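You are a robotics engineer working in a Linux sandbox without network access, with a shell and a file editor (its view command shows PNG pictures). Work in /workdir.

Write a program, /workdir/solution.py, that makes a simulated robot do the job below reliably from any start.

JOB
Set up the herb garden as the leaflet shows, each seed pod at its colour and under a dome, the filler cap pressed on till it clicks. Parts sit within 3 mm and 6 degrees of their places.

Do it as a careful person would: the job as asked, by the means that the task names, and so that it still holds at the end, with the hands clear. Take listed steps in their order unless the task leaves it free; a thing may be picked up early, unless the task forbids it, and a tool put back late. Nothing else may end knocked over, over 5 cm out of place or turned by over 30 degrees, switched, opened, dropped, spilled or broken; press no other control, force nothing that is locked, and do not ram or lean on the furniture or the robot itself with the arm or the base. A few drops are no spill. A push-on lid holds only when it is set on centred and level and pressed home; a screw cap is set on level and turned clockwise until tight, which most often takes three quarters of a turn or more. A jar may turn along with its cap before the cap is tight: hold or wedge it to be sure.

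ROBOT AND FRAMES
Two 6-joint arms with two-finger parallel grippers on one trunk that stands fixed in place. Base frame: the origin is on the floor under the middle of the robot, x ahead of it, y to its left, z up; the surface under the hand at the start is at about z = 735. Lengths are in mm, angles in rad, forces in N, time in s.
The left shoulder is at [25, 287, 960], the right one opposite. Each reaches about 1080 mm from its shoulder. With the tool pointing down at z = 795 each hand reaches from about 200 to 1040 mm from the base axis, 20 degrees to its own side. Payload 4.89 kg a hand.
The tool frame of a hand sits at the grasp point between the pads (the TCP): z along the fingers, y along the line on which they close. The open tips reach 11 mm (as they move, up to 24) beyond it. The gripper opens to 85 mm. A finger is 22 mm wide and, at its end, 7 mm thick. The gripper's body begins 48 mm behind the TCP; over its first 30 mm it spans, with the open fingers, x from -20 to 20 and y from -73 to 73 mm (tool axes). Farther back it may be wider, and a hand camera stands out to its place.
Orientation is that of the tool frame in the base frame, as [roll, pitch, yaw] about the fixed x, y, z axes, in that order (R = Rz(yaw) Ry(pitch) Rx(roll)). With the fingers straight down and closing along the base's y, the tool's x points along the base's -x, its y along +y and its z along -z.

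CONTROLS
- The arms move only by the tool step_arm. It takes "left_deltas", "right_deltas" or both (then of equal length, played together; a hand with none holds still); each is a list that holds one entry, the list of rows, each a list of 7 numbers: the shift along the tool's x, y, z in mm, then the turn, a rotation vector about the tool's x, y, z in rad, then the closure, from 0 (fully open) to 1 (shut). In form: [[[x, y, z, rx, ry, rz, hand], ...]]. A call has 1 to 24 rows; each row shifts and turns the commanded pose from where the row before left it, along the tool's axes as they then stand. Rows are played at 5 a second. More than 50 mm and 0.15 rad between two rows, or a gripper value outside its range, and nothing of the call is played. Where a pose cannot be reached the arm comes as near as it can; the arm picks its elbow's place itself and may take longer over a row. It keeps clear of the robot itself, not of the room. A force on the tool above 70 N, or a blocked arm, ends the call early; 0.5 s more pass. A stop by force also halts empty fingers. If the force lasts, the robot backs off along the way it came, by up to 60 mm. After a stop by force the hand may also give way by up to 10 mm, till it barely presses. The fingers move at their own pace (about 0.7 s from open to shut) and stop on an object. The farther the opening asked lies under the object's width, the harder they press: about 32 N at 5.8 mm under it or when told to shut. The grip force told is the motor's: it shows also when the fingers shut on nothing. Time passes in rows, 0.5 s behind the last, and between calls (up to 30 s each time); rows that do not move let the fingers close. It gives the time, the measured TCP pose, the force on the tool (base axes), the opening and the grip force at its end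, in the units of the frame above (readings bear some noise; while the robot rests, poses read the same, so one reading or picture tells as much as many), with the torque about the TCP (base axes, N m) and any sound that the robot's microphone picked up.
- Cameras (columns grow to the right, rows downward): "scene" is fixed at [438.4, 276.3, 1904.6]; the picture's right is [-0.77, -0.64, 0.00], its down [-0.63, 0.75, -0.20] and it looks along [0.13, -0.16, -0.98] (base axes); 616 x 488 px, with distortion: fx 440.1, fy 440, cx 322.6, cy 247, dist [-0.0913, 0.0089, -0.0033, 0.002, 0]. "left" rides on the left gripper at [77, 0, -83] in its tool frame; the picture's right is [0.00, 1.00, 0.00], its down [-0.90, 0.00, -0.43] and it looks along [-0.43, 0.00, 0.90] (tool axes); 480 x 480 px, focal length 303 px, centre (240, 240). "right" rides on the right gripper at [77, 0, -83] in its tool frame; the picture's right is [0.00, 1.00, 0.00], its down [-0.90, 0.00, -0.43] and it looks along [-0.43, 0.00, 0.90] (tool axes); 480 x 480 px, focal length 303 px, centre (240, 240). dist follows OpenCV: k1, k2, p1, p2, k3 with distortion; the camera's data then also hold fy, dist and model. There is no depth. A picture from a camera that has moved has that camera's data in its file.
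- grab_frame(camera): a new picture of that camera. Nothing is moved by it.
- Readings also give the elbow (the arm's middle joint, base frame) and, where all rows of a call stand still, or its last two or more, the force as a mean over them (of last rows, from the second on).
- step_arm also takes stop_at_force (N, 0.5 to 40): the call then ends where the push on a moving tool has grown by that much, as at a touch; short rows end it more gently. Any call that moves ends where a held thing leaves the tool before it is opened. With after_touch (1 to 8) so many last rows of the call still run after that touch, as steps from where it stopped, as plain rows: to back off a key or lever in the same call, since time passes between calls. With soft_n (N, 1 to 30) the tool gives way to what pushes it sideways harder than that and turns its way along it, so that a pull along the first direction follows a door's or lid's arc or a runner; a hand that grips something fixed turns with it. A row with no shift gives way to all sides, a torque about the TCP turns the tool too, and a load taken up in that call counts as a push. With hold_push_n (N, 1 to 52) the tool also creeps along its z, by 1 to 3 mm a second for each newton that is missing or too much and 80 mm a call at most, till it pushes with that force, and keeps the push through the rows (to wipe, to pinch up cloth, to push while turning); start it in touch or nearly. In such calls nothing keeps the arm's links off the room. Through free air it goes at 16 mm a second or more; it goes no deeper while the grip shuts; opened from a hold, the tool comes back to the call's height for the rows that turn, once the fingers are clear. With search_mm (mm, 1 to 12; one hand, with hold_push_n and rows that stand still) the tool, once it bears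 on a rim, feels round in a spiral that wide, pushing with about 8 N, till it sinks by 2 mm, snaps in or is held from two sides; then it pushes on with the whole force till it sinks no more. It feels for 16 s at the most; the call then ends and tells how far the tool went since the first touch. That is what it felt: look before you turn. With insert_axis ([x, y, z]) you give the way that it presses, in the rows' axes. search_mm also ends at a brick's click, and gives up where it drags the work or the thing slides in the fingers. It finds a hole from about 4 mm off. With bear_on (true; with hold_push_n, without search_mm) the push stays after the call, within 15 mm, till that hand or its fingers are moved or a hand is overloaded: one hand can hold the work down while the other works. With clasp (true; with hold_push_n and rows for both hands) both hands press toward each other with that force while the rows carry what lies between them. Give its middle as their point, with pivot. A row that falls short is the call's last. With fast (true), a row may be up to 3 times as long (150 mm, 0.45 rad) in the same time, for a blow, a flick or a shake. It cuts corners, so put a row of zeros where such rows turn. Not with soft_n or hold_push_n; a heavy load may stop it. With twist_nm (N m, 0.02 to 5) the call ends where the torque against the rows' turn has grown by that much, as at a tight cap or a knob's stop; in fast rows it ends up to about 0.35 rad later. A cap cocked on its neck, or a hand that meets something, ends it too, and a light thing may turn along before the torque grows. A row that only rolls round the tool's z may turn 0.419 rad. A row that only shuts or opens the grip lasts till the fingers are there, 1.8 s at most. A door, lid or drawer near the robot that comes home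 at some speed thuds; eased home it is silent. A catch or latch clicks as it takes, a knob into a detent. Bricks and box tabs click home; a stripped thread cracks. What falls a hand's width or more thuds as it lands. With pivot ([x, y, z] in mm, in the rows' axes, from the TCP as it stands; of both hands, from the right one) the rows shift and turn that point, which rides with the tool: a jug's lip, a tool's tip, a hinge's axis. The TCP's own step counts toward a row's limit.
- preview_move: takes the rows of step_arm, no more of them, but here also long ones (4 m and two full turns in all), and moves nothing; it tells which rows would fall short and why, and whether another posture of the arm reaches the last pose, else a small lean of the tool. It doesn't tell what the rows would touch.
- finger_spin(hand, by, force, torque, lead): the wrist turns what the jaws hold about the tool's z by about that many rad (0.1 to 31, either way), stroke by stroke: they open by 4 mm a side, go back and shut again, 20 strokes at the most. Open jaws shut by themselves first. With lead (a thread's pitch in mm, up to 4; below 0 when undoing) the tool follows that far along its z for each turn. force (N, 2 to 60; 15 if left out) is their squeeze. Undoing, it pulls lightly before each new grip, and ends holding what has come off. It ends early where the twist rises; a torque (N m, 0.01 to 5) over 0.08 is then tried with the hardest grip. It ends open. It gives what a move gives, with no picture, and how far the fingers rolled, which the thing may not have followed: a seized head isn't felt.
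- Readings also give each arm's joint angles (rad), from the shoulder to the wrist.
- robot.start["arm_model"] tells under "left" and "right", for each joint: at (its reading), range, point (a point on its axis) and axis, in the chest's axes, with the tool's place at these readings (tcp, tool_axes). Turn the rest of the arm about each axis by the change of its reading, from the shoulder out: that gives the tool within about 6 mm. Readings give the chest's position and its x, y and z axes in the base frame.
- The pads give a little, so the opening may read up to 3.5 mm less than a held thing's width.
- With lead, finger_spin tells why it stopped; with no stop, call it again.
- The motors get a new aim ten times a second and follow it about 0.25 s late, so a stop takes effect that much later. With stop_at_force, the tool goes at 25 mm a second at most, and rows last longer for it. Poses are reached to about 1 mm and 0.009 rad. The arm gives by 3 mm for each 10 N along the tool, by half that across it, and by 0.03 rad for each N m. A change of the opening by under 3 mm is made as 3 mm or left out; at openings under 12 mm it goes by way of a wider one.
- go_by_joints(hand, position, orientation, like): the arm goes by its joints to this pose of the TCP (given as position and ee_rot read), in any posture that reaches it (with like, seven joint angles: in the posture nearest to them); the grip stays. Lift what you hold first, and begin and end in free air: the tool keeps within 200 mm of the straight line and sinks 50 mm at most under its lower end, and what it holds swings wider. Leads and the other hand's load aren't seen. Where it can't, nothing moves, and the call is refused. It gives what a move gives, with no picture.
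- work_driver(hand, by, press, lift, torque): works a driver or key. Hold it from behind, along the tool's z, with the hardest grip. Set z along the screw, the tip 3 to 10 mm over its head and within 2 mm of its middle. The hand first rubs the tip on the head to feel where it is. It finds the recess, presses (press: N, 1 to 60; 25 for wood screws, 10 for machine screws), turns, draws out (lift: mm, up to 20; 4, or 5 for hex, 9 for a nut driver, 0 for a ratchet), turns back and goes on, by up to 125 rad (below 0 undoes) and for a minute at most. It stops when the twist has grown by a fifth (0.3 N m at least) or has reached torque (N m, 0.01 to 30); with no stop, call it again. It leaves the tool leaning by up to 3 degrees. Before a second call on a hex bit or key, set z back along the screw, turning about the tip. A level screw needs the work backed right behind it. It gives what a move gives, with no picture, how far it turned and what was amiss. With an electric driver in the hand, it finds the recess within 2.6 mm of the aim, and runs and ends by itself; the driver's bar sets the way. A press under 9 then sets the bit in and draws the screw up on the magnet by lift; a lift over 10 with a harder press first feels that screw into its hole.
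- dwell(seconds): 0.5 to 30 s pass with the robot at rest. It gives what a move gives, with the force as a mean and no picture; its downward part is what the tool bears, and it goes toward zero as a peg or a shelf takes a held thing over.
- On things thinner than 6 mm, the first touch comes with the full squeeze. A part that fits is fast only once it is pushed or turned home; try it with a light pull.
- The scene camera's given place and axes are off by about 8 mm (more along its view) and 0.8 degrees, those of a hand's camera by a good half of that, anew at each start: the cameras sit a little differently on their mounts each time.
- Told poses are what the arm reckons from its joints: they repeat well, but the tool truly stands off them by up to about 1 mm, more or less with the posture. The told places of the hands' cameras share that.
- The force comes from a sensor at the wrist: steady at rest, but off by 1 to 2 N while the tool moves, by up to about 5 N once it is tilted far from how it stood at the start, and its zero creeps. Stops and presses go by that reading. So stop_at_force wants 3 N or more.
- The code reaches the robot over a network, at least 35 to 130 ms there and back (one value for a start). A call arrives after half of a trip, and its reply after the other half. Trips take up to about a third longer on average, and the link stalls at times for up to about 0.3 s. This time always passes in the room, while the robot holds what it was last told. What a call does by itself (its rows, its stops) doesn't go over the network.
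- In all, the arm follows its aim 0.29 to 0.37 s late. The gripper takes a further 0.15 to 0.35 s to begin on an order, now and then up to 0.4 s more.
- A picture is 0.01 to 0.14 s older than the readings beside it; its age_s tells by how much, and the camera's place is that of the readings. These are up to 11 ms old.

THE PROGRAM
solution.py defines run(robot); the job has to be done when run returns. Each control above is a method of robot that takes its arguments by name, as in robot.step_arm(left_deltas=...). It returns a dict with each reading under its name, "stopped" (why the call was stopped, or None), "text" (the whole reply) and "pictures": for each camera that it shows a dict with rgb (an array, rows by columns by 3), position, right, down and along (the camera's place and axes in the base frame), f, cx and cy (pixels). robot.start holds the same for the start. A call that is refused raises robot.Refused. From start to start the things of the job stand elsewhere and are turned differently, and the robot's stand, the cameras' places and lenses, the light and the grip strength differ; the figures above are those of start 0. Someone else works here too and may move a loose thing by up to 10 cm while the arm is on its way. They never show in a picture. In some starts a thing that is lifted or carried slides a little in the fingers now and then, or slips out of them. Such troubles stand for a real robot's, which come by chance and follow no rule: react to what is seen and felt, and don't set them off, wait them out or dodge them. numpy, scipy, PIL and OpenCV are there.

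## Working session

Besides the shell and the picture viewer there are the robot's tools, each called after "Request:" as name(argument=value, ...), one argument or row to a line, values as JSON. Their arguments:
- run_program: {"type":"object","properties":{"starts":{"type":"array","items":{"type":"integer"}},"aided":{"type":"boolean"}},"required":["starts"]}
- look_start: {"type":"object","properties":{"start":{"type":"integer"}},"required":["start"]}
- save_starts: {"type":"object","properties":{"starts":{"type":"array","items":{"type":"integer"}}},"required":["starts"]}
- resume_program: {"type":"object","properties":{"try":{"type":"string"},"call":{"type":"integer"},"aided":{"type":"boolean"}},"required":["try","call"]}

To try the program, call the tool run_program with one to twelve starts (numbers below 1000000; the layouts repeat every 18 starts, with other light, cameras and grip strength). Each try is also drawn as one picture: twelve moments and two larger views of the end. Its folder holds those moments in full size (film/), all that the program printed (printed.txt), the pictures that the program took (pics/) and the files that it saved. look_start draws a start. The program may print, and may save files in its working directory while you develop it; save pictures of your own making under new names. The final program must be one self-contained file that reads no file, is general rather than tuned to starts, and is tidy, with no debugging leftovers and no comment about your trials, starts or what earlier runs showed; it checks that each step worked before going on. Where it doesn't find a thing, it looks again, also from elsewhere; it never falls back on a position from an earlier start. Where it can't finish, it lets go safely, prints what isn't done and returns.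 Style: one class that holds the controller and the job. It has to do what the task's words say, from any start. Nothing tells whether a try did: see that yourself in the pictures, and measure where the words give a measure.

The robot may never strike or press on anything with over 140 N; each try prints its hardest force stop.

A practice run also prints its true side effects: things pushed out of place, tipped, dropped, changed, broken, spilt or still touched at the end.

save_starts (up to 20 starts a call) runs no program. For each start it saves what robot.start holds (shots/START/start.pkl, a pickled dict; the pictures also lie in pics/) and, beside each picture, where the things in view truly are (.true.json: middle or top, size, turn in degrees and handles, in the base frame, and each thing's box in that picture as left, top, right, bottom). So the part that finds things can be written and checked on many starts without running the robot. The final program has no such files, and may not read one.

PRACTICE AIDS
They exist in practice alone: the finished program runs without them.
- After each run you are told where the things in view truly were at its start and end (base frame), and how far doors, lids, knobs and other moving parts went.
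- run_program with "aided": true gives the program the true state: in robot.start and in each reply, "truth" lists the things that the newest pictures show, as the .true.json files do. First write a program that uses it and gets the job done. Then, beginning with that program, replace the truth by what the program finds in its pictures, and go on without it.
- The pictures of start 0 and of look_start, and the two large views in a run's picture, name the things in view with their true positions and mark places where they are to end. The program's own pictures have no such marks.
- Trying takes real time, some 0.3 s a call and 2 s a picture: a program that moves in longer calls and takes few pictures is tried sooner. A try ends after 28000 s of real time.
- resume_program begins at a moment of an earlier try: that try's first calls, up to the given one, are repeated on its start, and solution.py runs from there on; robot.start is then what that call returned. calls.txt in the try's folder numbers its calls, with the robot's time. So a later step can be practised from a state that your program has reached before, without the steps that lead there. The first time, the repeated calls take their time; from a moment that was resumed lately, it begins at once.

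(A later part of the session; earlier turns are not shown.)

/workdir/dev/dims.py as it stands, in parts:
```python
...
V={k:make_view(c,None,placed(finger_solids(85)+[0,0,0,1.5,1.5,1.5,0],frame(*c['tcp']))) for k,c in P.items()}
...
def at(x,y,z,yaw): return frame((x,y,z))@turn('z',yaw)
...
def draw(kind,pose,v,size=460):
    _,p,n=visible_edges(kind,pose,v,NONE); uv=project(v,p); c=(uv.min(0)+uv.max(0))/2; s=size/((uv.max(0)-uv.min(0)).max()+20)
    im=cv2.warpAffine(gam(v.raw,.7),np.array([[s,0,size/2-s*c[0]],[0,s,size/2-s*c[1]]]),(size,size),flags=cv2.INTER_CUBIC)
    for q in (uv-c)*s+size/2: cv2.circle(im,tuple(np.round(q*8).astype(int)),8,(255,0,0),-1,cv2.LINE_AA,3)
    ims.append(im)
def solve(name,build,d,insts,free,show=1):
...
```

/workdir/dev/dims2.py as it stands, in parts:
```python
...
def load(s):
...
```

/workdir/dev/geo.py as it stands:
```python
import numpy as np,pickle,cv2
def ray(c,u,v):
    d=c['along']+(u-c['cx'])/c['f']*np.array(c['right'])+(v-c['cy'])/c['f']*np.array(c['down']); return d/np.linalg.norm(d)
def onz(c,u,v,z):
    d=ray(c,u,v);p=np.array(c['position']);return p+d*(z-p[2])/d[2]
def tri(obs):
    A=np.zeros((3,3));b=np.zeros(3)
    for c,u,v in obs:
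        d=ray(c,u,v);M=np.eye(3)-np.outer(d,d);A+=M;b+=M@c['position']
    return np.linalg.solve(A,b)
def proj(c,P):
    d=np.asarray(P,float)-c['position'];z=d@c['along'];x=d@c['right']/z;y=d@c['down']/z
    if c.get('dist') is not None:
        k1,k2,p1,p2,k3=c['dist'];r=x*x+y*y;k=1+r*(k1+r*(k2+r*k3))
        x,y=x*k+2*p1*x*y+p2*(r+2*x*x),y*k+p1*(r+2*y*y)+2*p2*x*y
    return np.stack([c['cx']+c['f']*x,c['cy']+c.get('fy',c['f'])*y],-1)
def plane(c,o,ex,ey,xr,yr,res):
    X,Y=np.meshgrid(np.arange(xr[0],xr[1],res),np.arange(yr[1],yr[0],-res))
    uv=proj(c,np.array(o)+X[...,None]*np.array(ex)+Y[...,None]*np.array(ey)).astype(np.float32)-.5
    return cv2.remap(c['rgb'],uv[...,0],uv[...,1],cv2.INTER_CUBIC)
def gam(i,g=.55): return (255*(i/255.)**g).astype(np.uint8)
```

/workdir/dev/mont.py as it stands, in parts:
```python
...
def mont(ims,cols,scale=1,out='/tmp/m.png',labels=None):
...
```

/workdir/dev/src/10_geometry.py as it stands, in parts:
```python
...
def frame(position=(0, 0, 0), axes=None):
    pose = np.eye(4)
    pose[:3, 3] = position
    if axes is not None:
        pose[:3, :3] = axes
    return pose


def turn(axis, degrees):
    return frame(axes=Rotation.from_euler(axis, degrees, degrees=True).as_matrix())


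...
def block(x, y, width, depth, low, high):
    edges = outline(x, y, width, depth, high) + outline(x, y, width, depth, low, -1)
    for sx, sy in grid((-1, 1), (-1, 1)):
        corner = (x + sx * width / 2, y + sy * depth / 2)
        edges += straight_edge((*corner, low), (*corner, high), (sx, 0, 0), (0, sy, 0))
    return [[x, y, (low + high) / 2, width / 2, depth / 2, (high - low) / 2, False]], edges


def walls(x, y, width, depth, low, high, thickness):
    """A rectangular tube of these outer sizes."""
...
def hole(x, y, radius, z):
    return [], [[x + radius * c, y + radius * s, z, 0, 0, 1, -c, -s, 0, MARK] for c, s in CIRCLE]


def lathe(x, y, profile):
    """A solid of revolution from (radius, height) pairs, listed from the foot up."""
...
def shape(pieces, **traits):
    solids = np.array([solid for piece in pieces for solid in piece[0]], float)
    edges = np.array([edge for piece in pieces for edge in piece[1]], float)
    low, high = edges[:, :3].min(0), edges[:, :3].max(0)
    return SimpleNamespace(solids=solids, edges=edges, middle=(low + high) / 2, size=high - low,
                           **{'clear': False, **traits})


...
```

View /tmp/m.png

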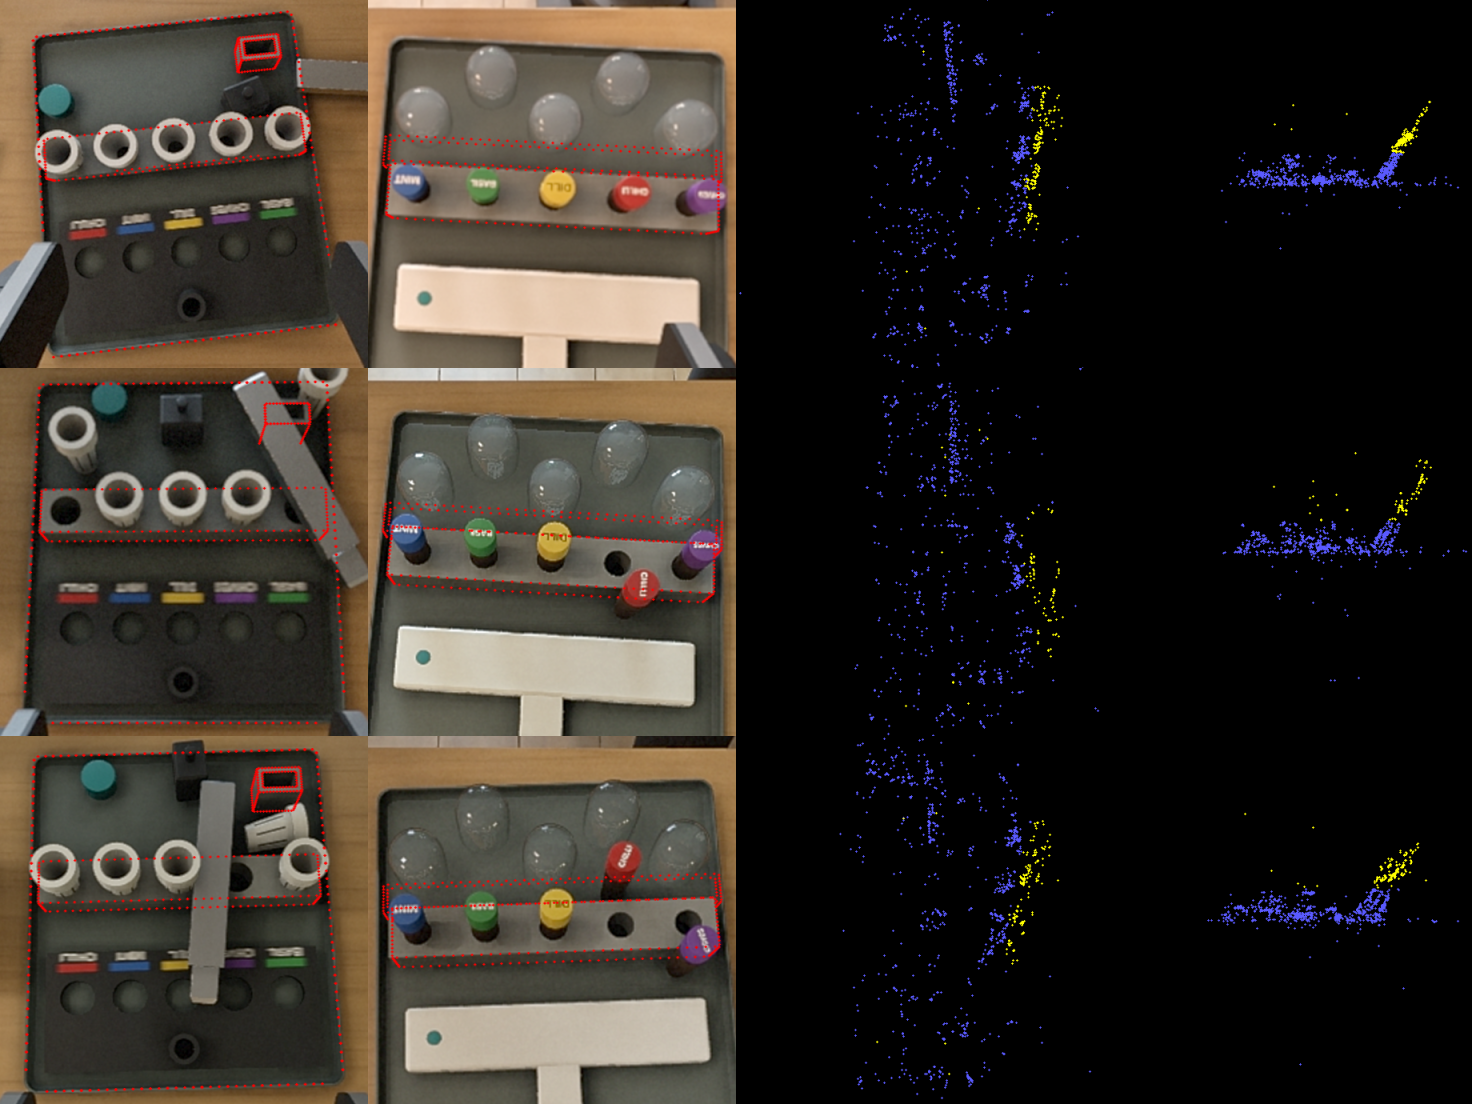

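```bash
cd /workdir/dev; cat > dims3.py <<'E'
from dims2 import *
from geo import onz
for s in (0,7,4,9):
    W,pts,tr=load(s); V.clear();V.update(W)
    g=lambda n:[t for t in tr if n in t['name']][0]
    E=at(*g('basil')['centre'][:2],735,g('basil')['yaw'])
    solve('trayB',lambda d:[(walls(0,0,d.w,d.d,0,d.h,3)[0],block(0,0,d.w,d.d,0,d.h)[1]),block(0,d.ry,d.rw,d.rd,4,d.rh)],dict(w=277,d=324,h=12,ry=-31,rw=256,rd=40,rh=26),[(E@frame((-52.8,31,0)),['sr3','sr0','sr1','sr2','sr4'])],F3,0)
    if s==9:
        solve('pod',lambda d:[lathe(0,0,[(d.r0,0),(d.r1,d.z),(d.R,d.z),(d.R,d.h)])],dict(r0=8,r1=10.3,z=46,R=11.3,h=60),[(at(665,-415,735,0),['sr0','sr1','sr2','sr3','sr4'])],F3,2)
    if s==4:
        solve('pot',lambda d:[lathe(0,0,[(d.r0,0),(d.r1,d.z),(d.R,d.z),(d.R,d.h)]),hole(0,0,d.ri,d.h)],dict(r0=11,r1=15.5,z=39.5,R=19,h=52,ri=13),[(at(527,451,755,88)@turn('y',81)@frame((0,0,-26)),['sl3','sl0','sl1','sl2','sl4'])],F6,2)
    if s==7:
        K=shape([block(0,0,40,30,0,33)])
        for k in ('sl3','sl0','tl0','ol0'): 
            try: draw(K,at(352,308,739,-90),V[k])
            except Exception: pass
c=pickle.load(open('../shots/7/start.pkl','rb'))['pictures']['scene']
print(onz(c,300,372,797),onz(c,540,393,797))
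mont(ims,4,.7)
E
python3 dims3.py
```

```text
trayB {'w': 280.0, 'd': 326.2, 'h': 13.8, 'ry': -30.9, 'rw': 256.6, 'rd': 40.5, 'rh': 26.8}
    [ 696.53 -273.59  735.  ] -92.5 0.0 [   0.76 1324.  ]
trayB {'w': 279.0, 'd': 324.9, 'h': 14.3, 'ry': -30.5, 'rw': 256.3, 'rd': 40.3, 'rh': 26.1}
    [ 452.45 -330.16  735.  ] -93.1 0.0 [   0.77 1328.  ]
trayB {'w': 279.5, 'd': 325.5, 'h': 13.7, 'ry': -30.4, 'rw': 257.0, 'rd': 40.3, 'rh': 25.7}
    [ 599.96 -275.06  735.  ] -87.7 0.0 [   0.79 1317.  ]
pot {'r0': 11.8, 'r1': 15.8, 'z': 40.4, 'R': 19.1, 'h': 52.5, 'ri': 18.5}
    [529.44 427.28 749.9 ] 66.0 80.8 [  0.67 570.  ]
trayB {'w': 279.8, 'd': 326.3, 'h': 12.9, 'ry': -30.1, 'rw': 255.4, 'rd': 39.8, 'rh': 26.1}
    [ 597.85 -266.66  735.  ] -85.0 0.0 [   0.77 1268.  ]
pod {'r0': 7.5, 'r1': 11.2, 'z': 45.8, 'R': 11.2, 'h': 59.7}
    [ 665.22 -414.32  735.  ] -2.7 0.0 [  0.78 519.  ]
[172.97   7.66 797.  ] [ 163.03 -466.78  797.  ]
```

View /tmp/m.png

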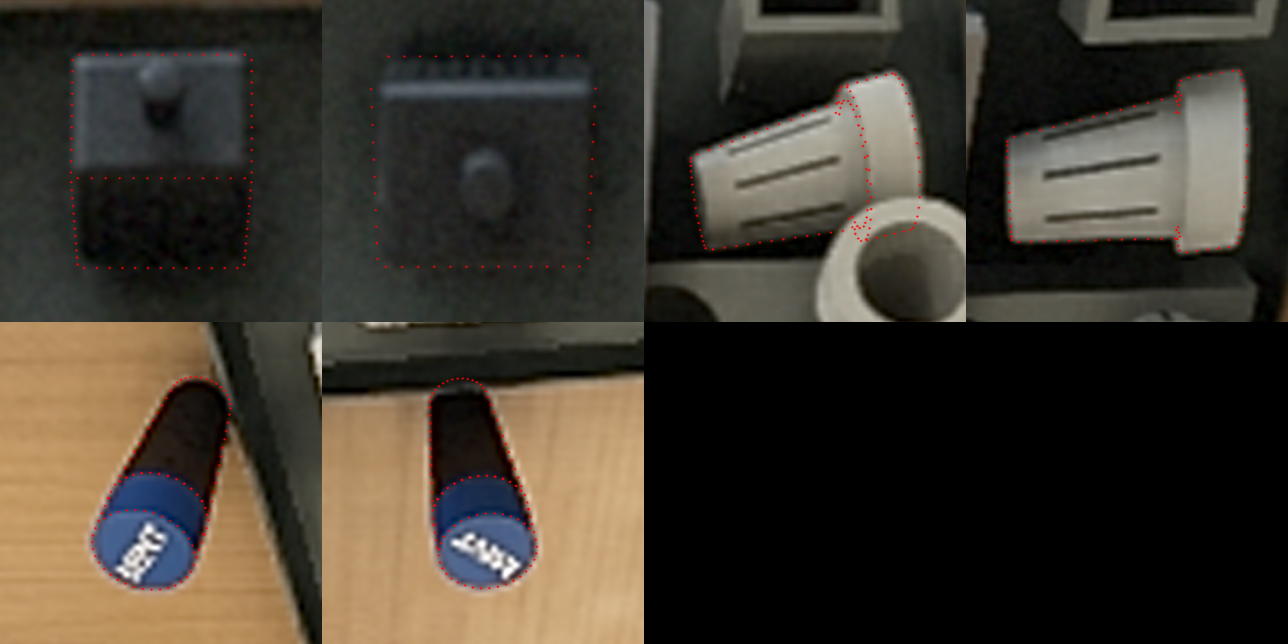

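```bash
cd /workdir && ls . dev dev/src runs && cat dev/src/00_head.py dev/src/10_geometry.py dev/src/20_robot.py
```

```text
.:
dev
pics
runs
shots
solution.py
start0
tr.py

dev:
ba.py
base.py
base2.py
cal004.pkl
dims.py
dims2.py
dims3.py
geo.py
mont.py
o1.py
o2.py
src

dev/src:
00_head.py
10_geometry.py
20_robot.py
30_vision.py
35_calib.py

runs:
002_start13
003_start0
004_start0
005_start0
006_start1
006_start10
006_start11
006_start12
006_start2
006_start3
006_start4
006_start5
006_start6
006_start7
006_start8
006_start9
"""Sets up the herb garden: pump, deck, filler cap, net pots, seed pods, domes, lamp post, lamp hood.

The hand cameras calibrate themselves on a survey of the table. Each part is found by fitting the edges
of its model to the pictures, taken by the grasp that leaves the most room at both ends of its way,
measured again in the fingers, lowered by touch and checked in its place.
"""
from itertools import combinations
from types import SimpleNamespace

import cv2
import numpy as np
from numpy.linalg import inv, norm
from scipy.optimize import least_squares
from scipy.spatial.transform import Rotation

UP = np.array([0.0, 0.0, 1.0])
CIRCLE = np.array([(np.cos(a), np.sin(a)) for a in np.radians(np.arange(0, 360, 10))])
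HANDS = {'left': 1, 'right': -1}


# ---------------------------------------------------------------- poses (4 x 4 matrices, mm)

def unit(v):
    return v / (np.linalg.norm(v, axis=-1, keepdims=True) + 1e-12)


def frame(position=(0, 0, 0), axes=None):
    pose = np.eye(4)
    pose[:3, 3] = position
    if axes is not None:
        pose[:3, :3] = axes
    return pose


def turn(axis, degrees):
    return frame(axes=Rotation.from_euler(axis, degrees, degrees=True).as_matrix())


def raised(pose, height):
    return frame((0, 0, height)) @ pose


def apply(pose, points):
    return np.asarray(points, float) @ pose[:3, :3].T + pose[:3, 3]


def nudged(pose, twist, pivot):
    """The pose shifted by twist[:3] and turned by the rotation vector twist[3:] about a point."""
    axes = Rotation.from_rotvec(twist[3:]).as_matrix()
    return frame(pivot + twist[:3] - axes @ pivot, axes) @ pose


def angle_between(a, b):
    return np.degrees(np.arccos(np.clip(unit(a) @ unit(b), -1, 1)))


def tilt_of(pose):
    return angle_between(pose[:3, 2], UP)


def yaw_of(pose):
    return np.degrees(np.arctan2(pose[1, 0], pose[0, 0]))


def tool_down(position, yaw=0, lean=0):
    """Tool pose with the fingers down and the camera facing yaw; lean swings the fingers that way."""
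    return frame(position) @ turn('z', yaw) @ turn('y', 180 - lean)


def grid(*axes):
    return np.stack(np.meshgrid(*axes, indexing='ij'), -1).reshape(-1, len(axes)).astype(float)


# ---------------------------------------------------------------- shapes
# A piece is (solids, edges). A solid is a box or an upright cylinder: middle, half sizes, is round.
# An edge sample is a point, the normals of the two faces that meet there, and how squarely both faces
# must be seen for it to show where it is not part of the outline.
MARK, SHARP, SMOOTH = 0.0, 0.15, 1.0


def straight_edge(a, b, normal_1, normal_2, sort=SHARP):
    a, b = np.array(a, float), np.array(b, float)
    length = np.linalg.norm(b - a)
    count = int(min(length / 2.9, 8 + length / 9.7)) + 1
    return [[*(a + (b - a) * (i + 0.5) / count), *normal_1, *normal_2, sort] for i in range(count)]


def outline(x, y, width, depth, z, facing=1, outward=1, sort=SHARP):
    """Edges round a level rectangle."""
    edges = []
    for nx, ny in ((1, 0), (0, 1), (-1, 0), (0, -1)):
        ends = [(x + (nx - s * ny) * width / 2, y + (ny + s * nx) * depth / 2, z) for s in (-1, 1)]
        edges += straight_edge(*ends, (0, 0, facing), (nx * outward, ny * outward, 0), sort)
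    return edges


def block(x, y, width, depth, low, high):
    edges = outline(x, y, width, depth, high) + outline(x, y, width, depth, low, -1)
    for sx, sy in grid((-1, 1), (-1, 1)):
        corner = (x + sx * width / 2, y + sy * depth / 2)
        edges += straight_edge((*corner, low), (*corner, high), (sx, 0, 0), (0, sy, 0))
    return [[x, y, (low + high) / 2, width / 2, depth / 2, (high - low) / 2, False]], edges


def walls(x, y, width, depth, low, high, thickness):
    """A rectangular tube of these outer sizes."""
    solids = []
    for side in (-0.5, 0.5):
        solids += block(x + side * (width - thickness), y, thickness, depth, low, high)[0]
        solids += block(x, y + side * (depth - thickness), width, thickness, low, high)[0]
    mouth = outline(x, y, width - 2 * thickness, depth - 2 * thickness, high, outward=-1, sort=MARK)
    return solids, block(x, y, width, depth, low, high)[1] + mouth


def hole(x, y, radius, z):
    return [], [[x + radius * c, y + radius * s, z, 0, 0, 1, -c, -s, 0, MARK] for c, s in CIRCLE]


def lathe(x, y, profile):
    """A solid of revolution from (radius, height) pairs, listed from the foot up."""
    profile = np.array(profile, float)
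    steps = np.diff(profile, axis=0)
    normals = np.vstack([(0, -1), unit(np.c_[steps[:, 1], -steps[:, 0]]), (0, 1)])
    solids, edges = [], []
    for (radius, z), below, above in zip(profile, normals, normals[1:]):
        edges += [[*((x, y) + radius * out), z, *(below[0] * out), below[1], *(above[0] * out), above[1],
                   SHARP if below @ above < 0.5 else SMOOTH] for out in CIRCLE]
    for (r0, z0), (r1, z1), (across, up) in zip(profile, profile[1:], normals[1:]):
        if z1 > z0:
            solids.append([x, y, (z0 + z1) / 2, min(r0, r1), min(r0, r1), (z1 - z0) / 2, True])
            for one, two in zip(CIRCLE, np.roll(CIRCLE, 1, axis=0)):
                out = unit(one + two)
                edges += straight_edge((*((x, y) + r0 * out), z0), (*((x, y) + r1 * out), z1),
                                       (*(across * one), up), (*(across * two), up), SMOOTH)
    return solids, edges


def shape(pieces, **traits):
    solids = np.array([solid for piece in pieces for solid in piece[0]], float)
    edges = np.array([edge for piece in pieces for edge in piece[1]], float)
    low, high = edges[:, :3].min(0), edges[:, :3].max(0)
    return SimpleNamespace(solids=solids, edges=edges, middle=(low + high) / 2, size=high - low,
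                           **{'clear': False, **traits})


def placed(solids, pose):
    """Solids in the base frame: each row gains the nine entries of its axes."""
    return np.c_[apply(pose, solids[:, :3]), solids[:, 3:], np.tile(pose[:3, :3].ravel(), (len(solids), 1))]


def in_solid_axes(solids, points):
    return (points[None] - solids[:, None, :3]) @ solids[:, 7:].reshape(-1, 3, 3)


def distances(solids, points):
    """Signed distance of each point from the nearest of the placed solids."""
    if not len(solids):
        return np.full(len(points), np.inf)
    local = np.abs(in_solid_axes(solids, points))
    is_round = solids[:, 6] > 0
    local[is_round, :, 0] = np.hypot(local[is_round, :, 0], local[is_round, :, 1])
    local[is_round, :, 1] = 0
    x, y, z = np.moveaxis(local - solids[:, None, 3:6], -1, 0)
    outside = np.sqrt(np.maximum(x, 0) ** 2 + np.maximum(y, 0) ** 2 + np.maximum(z, 0) ** 2)
    return (outside + np.minimum(np.maximum(np.maximum(x, y), z), 0)).min(0)


def hidden(solids, points, eye):
    """Which of the points have one of the placed solids between them and the eye."""
    if not len(solids) or not len(points):
        return np.zeros(len(points), bool)
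    start = in_solid_axes(solids, points)
    way = in_solid_axes(solids, eye[None]) - start + 1e-9
    half = solids[:, None, 3:6] - 0.3
    crossings = np.stack([(-half - start) / way, (half - start) / way])
    enter, leave = crossings.min(0).max(-1), crossings.max(0).min(-1)
    a = (way[..., :2] ** 2).sum(-1)
    b = (way[..., :2] * start[..., :2]).sum(-1)
    root = np.sqrt(np.maximum(b * b - a * ((start[..., :2] ** 2).sum(-1) - half[..., 0] ** 2), 0))
    is_round = solids[:, 6:7] > 0
    enter = np.where(is_round, np.maximum(enter, (-b - root) / a), enter)
    leave = np.where(is_round, np.minimum(leave, (-b + root) / a), leave)
    return (np.maximum(enter, 0) < np.minimum(leave, 1)).any(0)


# ---------------------------------------------------------------- the robot's own shape

def tip_reach(opening):
    """How far the fingertips stand beyond the TCP: they swing forward as they close."""
    return np.sqrt(57 ** 2 - (min(opening, 85) / 2 - 6.3) ** 2) - 33


def finger_solids(opening):
    """The fingers and their linkage as boxes in the tool frame."""
    tip, solids = tip_reach(opening), []
    for side in (-1, 1):
        for width, inner, outer, back, front in ((22, 0, 8, 5, 0), (22, 0, 11, 10, 5), (22, 0, 13, 40, 10),
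                                                 (30, 0, 24, 46, 40), (38, -4, 33, 70, 46)):
            solids += block(0, side * (opening + inner + outer) / 2, width, outer - inner, tip - back, tip - front)[0]
    return np.array(solids + block(0, 0, 40, 128 + opening / 5, -100, -48)[0], float)
```

```bash
cd /workdir && cat dev/src/30_vision.py dev/src/35_calib.py
```

```text
# ---------------------------------------------------------------- pictures

def make_view(picture, hand=None, fingers=None):
    """A picture with its camera and its edges. fingers are the placed solids of the hand that took it."""
    axes = np.stack([picture['right'], picture['down'], picture['along']], 1)
    told = frame(picture['position'], Rotation.from_matrix(axes).as_matrix())
    rgb = cv2.GaussianBlur(np.asarray(picture['rgb'], np.float32), (0, 0), 0.7)
    gx, gy = cv2.Scharr(rgb, -1, 1, 0, scale=1 / 32), cv2.Scharr(rgb, -1, 0, 1, scale=1 / 32)
    xx, xy, yy = (gx * gx).mean(2), (gx * gy).mean(2), (gy * gy).mean(2)
    faint = 1.6 * np.sqrt(np.percentile(xx + yy, 35)) + 0.012 * cv2.GaussianBlur(rgb.mean(2), (0, 0), 2)
    # Edge directions as doubled angles, so that they can be blurred and do not depend on the sign of the step.
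    directions = np.dstack([xx - yy, 2 * xy]) / (xx + yy + faint ** 2)[..., None]
    return SimpleNamespace(hand=hand, told=told, pose=told, f=picture['f'], raw=picture['rgb'], rgb=rgb,
                           centre=np.array([picture['cx'], picture['cy']]) - 0.5, fingers=fingers,
                           tensor=np.dstack([xx, 2 * xy, yy]), faint=faint.astype(np.float32),
                           directions=cv2.GaussianBlur(directions.astype(np.float32), (0, 0), 1.0))


def project(view, points):
    local = (points - view.pose[:3, 3]) @ view.pose[:3, :3]
    return view.centre + view.f * local[..., :2] / np.maximum(local[..., 2:], 1.0)


def rays(view, pixels, pose=None):
    axes = (view.pose if pose is None else pose)[:3, :3]
    flat = (pixels - view.centre) / view.f
    return unit(flat @ axes[:, :2].T + axes[:, 2])


def in_picture(view, pixels, margin=4):
    return ((pixels > margin) & (pixels < np.array(view.rgb.shape[1::-1]) - 1 - margin)).all(-1)


def sample(image, pixels):
    """Interpolated values of an image at an array of pixel positions; zero outside it."""
    flat = pixels.reshape(-1, 2).astype(np.float32)
    padded = np.vstack([flat, np.zeros((1024 - len(flat) % 1024, 2), np.float32)]).reshape(-1, 1024, 2)
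    values = cv2.remap(image, padded, None, cv2.INTER_LINEAR)
    return values.reshape(-1, *image.shape[2:])[:len(flat)].reshape(*pixels.shape[:-1], *image.shape[2:])


def image_normals(view, points, tangents):
    along = unit(project(view, points + tangents) - project(view, points))
    return np.stack([-along[..., 1], along[..., 0]], -1)


def visible_edges(kind, pose, view, others):
    """Indices, places and normals in the picture of the edge samples that this view should show."""
    points = apply(pose, kind.edges[:, :3])
    sight = unit(apply(inv(pose), view.pose[:3, 3]) - kind.edges[:, :3])
    facing_1, facing_2 = (kind.edges[:, 3:6] * sight).sum(1), (kind.edges[:, 6:9] * sight).sum(1)
    tangents = unit(np.cross(kind.edges[:, 3:6], kind.edges[:, 6:9]))
    crease = np.minimum(facing_1, facing_2) > kind.edges[:, 9]
    shows = ((facing_1 * facing_2 < 0) | crease) & (np.abs((tangents * sight).sum(1)) < 0.985)
    index = np.flatnonzero(shows & in_picture(view, project(view, points)))
    blockers = in_sight_line(np.vstack([placed(kind.solids, pose), view.fingers, others]), kind, pose, view)
    index = index[~hidden(blockers, points[index], view.pose[:3, 3])]
    return index, points[index], image_normals(view, points[index], tangents[index] @ pose[:3, :3].T)


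def in_sight_line(solids, kind, pose, view):
    """Those of the solids that are near enough to the line of sight to hide some of a thing."""
    middle = apply(pose, kind.middle)
    way = unit(view.pose[:3, 3] - middle)
    offset = solids[:, :3] - middle
    aside = norm(offset - np.maximum(offset @ way, 0)[:, None] * way, axis=1)
    return solids[aside < norm(solids[:, 3:6], axis=1) + norm(kind.size) / 2]


def agreement(view, points, normals):
    """From -1 to 1, how well the picture's edges at these points run the expected way."""
    doubled = np.stack([normals[..., 0] ** 2 - normals[..., 1] ** 2, 2 * normals[..., 0] * normals[..., 1]], -1)
    return (sample(view.directions, project(view, points)) * doubled).sum(-1)


def nearest_edges(view, points, normals, span):
    """Offset in pixels along each normal to the likeliest edge in the picture, and how distinct it is."""
    steps = np.arange(-np.ceil(span) - 1, np.ceil(span) + 1.1, 0.5)
    along = normals[:, ::-1] * (1, -1)
    pixels = project(view, points)[:, None] + steps[:, None] * normals[:, None]
    tensor = sum(sample(view.tensor, pixels + shift * along[:, None]) for shift in (-1.2, 0, 1.2)) / 3
    across = (tensor * np.c_[normals[:, 0] ** 2, normals.prod(1), normals[:, 1] ** 2][:, None]).sum(-1)
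    total = tensor[..., 0] + tensor[..., 2]
    distinct = (np.maximum(2 * across - total, 0) / (total + sample(view.faint, pixels) ** 2 + 1e-6))[:, 2:-2]
    slope = np.sqrt(np.maximum(across, 0))
    before, here, after = slope[:, :-4], slope[:, 2:-2], slope[:, 4:]
    distinct *= (here >= slope[:, 1:-3]) & (here > slope[:, 3:-1])
    offset = steps[2:-2] + np.clip(0.5 * (after - before) / np.maximum(2 * here - before - after, 1e-6), -0.6, 0.6)
    best = np.arange(len(points)), (distinct * np.sqrt(here) * np.exp(-(offset / span) ** 2)).argmax(1)
    return offset[best], distinct[best]


def match(kind, pose, views, others):
    """The share of a thing's expected edges that the views show, and how many edge samples they expect."""
    found = [np.zeros(0)]
    for view in views:
        _, points, normals = visible_edges(kind, pose, view, others)
        if len(points):
            offset, distinct = nearest_edges(view, points, normals, 2)
            found.append(distinct * np.exp(-(offset / 1.5) ** 2))
    found = np.concatenate(found)
    return found.sum() / (len(found) + 3), len(found)


def fit(kind, pose, views, others, freedom, spans=(5, 3, 2, 1.5), pivot=None):
    """Refines a pose on the edges in the views. freedom's columns are the twists to expect about the pivot."""
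    start, amounts = pose, np.zeros(freedom.shape[1])
    pivot = apply(pose, kind.middle) if pivot is None else pivot
    for span in spans:
        slopes, misses, weights = [], [], []
        for view in views:
            _, points, normals = visible_edges(kind, pose, view, others)
            if len(points):
                offset, distinct = nearest_edges(view, points, normals, span)
                pixels = project(view, points)
                shift = np.stack([((project(view, points + axis) - pixels) * normals).sum(1) for axis in np.eye(3)], 1)
                slopes.append(np.c_[shift, np.cross(points - pivot, shift)] @ freedom)
                misses.append(offset + slopes[-1] @ amounts)
                weights.append(distinct)
        if not slopes:
            break
        slopes, misses, weights = np.vstack(slopes), np.concatenate(misses), np.concatenate(weights)
        for scale in (1, 0.6, 0.4, 0.4, 0.4):
            trust = weights / (1 + ((misses - slopes @ amounts) / (span * scale)) ** 2) ** 2
            amounts = np.linalg.solve(slopes.T * trust @ slopes + np.eye(len(amounts)), slopes.T @ (trust * misses))
        pose = nudged(start, freedom @ amounts, pivot)
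    return pose


def best_shifts(kind, poses, shifts, views, others):
    """Each of the poses moved by the shift that suits the views best, as (score, pose), the best first."""
    ranked = []
    for pose in poses:
        total, count = np.zeros(len(shifts)), 10
        for view in views:
            _, points, normals = visible_edges(kind, pose, view, others)
            stride = len(points) // 70 + 1
            if len(points):
                total += stride * agreement(view, points[::stride] + shifts[:, None], normals[::stride]).sum(1)
                count += len(points)
        ranked.append((total.max() / count, frame(shifts[total.argmax()]) @ pose))
    return sorted(ranked, key=lambda entry: -entry[0])


def crossing(pose_1, rays_1, pose_2, rays_2):
    """For pairs of rays from two cameras: the angle by which they miss, and the nearer way to where they meet."""
    base = pose_2[:3, 3] - pose_1[:3, 3]
    normal = np.cross(rays_1, rays_2)
    square = (normal ** 2).sum(1) + 1e-12
    way_1, way_2 = ((np.cross(base, other) * normal).sum(1) / square for other in (rays_2, rays_1))
    return normal @ base / np.sqrt(square) / (np.hypot(way_1, way_2) + 1e-6), way_1, way_2


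def calibrate(views):
    """How a hand's camera sits off its told mount, and the points in the room that its views share."""
    sift = cv2.SIFT_create(1500, contrastThreshold=0.01, enable_precise_upscale=True)
    features = []
    for view in views:
        grey = (255 * (np.mean(view.raw, axis=2) / 255) ** 0.7).astype(np.uint8)
        keys, descriptors = sift.detectAndCompute(grey, None)
        if len(keys) > 2:
            features.append((view, np.array([key.pt for key in keys]), descriptors))

    def meet(pair, mount):
        one, pixels_1, two, pixels_2 = pair
        pose_1, pose_2 = one.told @ mount, two.told @ mount
        miss, way_1, way_2 = crossing(pose_1, rays(one, pixels_1, pose_1), pose_2, rays(two, pixels_2, pose_2))
        return miss * one.f, np.minimum(way_1, way_2), pose_1[:3, 3] + way_1[:, None] * rays(one, pixels_1, pose_1)

    pairs = []
    for (one, pixels_1, first), (two, pixels_2, second) in combinations(features, 2):
        matches = np.array([(a.queryIdx, a.trainIdx) for a, b in cv2.BFMatcher().knnMatch(first, second, k=2)
                            if a.distance < 0.75 * b.distance], int).reshape(-1, 2)
        a, b = pixels_1[matches[:, 0]], pixels_2[matches[:, 1]]
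        miss, way, _ = meet((one, a, two, b), frame())
        keep = (np.abs(miss) < 12) & (way > 170) & (way < 8 * norm(one.told[:3, 3] - two.told[:3, 3]))
        if keep.sum() > 5:
            pairs.append((one, a[keep], two, b[keep]))

    spread = np.array([5, 5, 5, 0.008, 0.008, 0.008])

    def misses(amounts):
        mount = nudged(frame(), amounts * spread, np.zeros(3))
        return np.concatenate([meet(pair, mount)[0] for pair in pairs] + [0.3 * amounts])

    amounts = np.zeros(6)
    for scale in (3, 1, 0.4):
        amounts = least_squares(misses, amounts, loss='cauchy', f_scale=scale).x
    mount = nudged(frame(), amounts * spread, np.zeros(3))
    points = [place[np.abs(miss) < 0.8] for miss, _, place in (meet(pair, mount) for pair in pairs)]
    return mount, np.vstack(points + [np.zeros((0, 3))])
```

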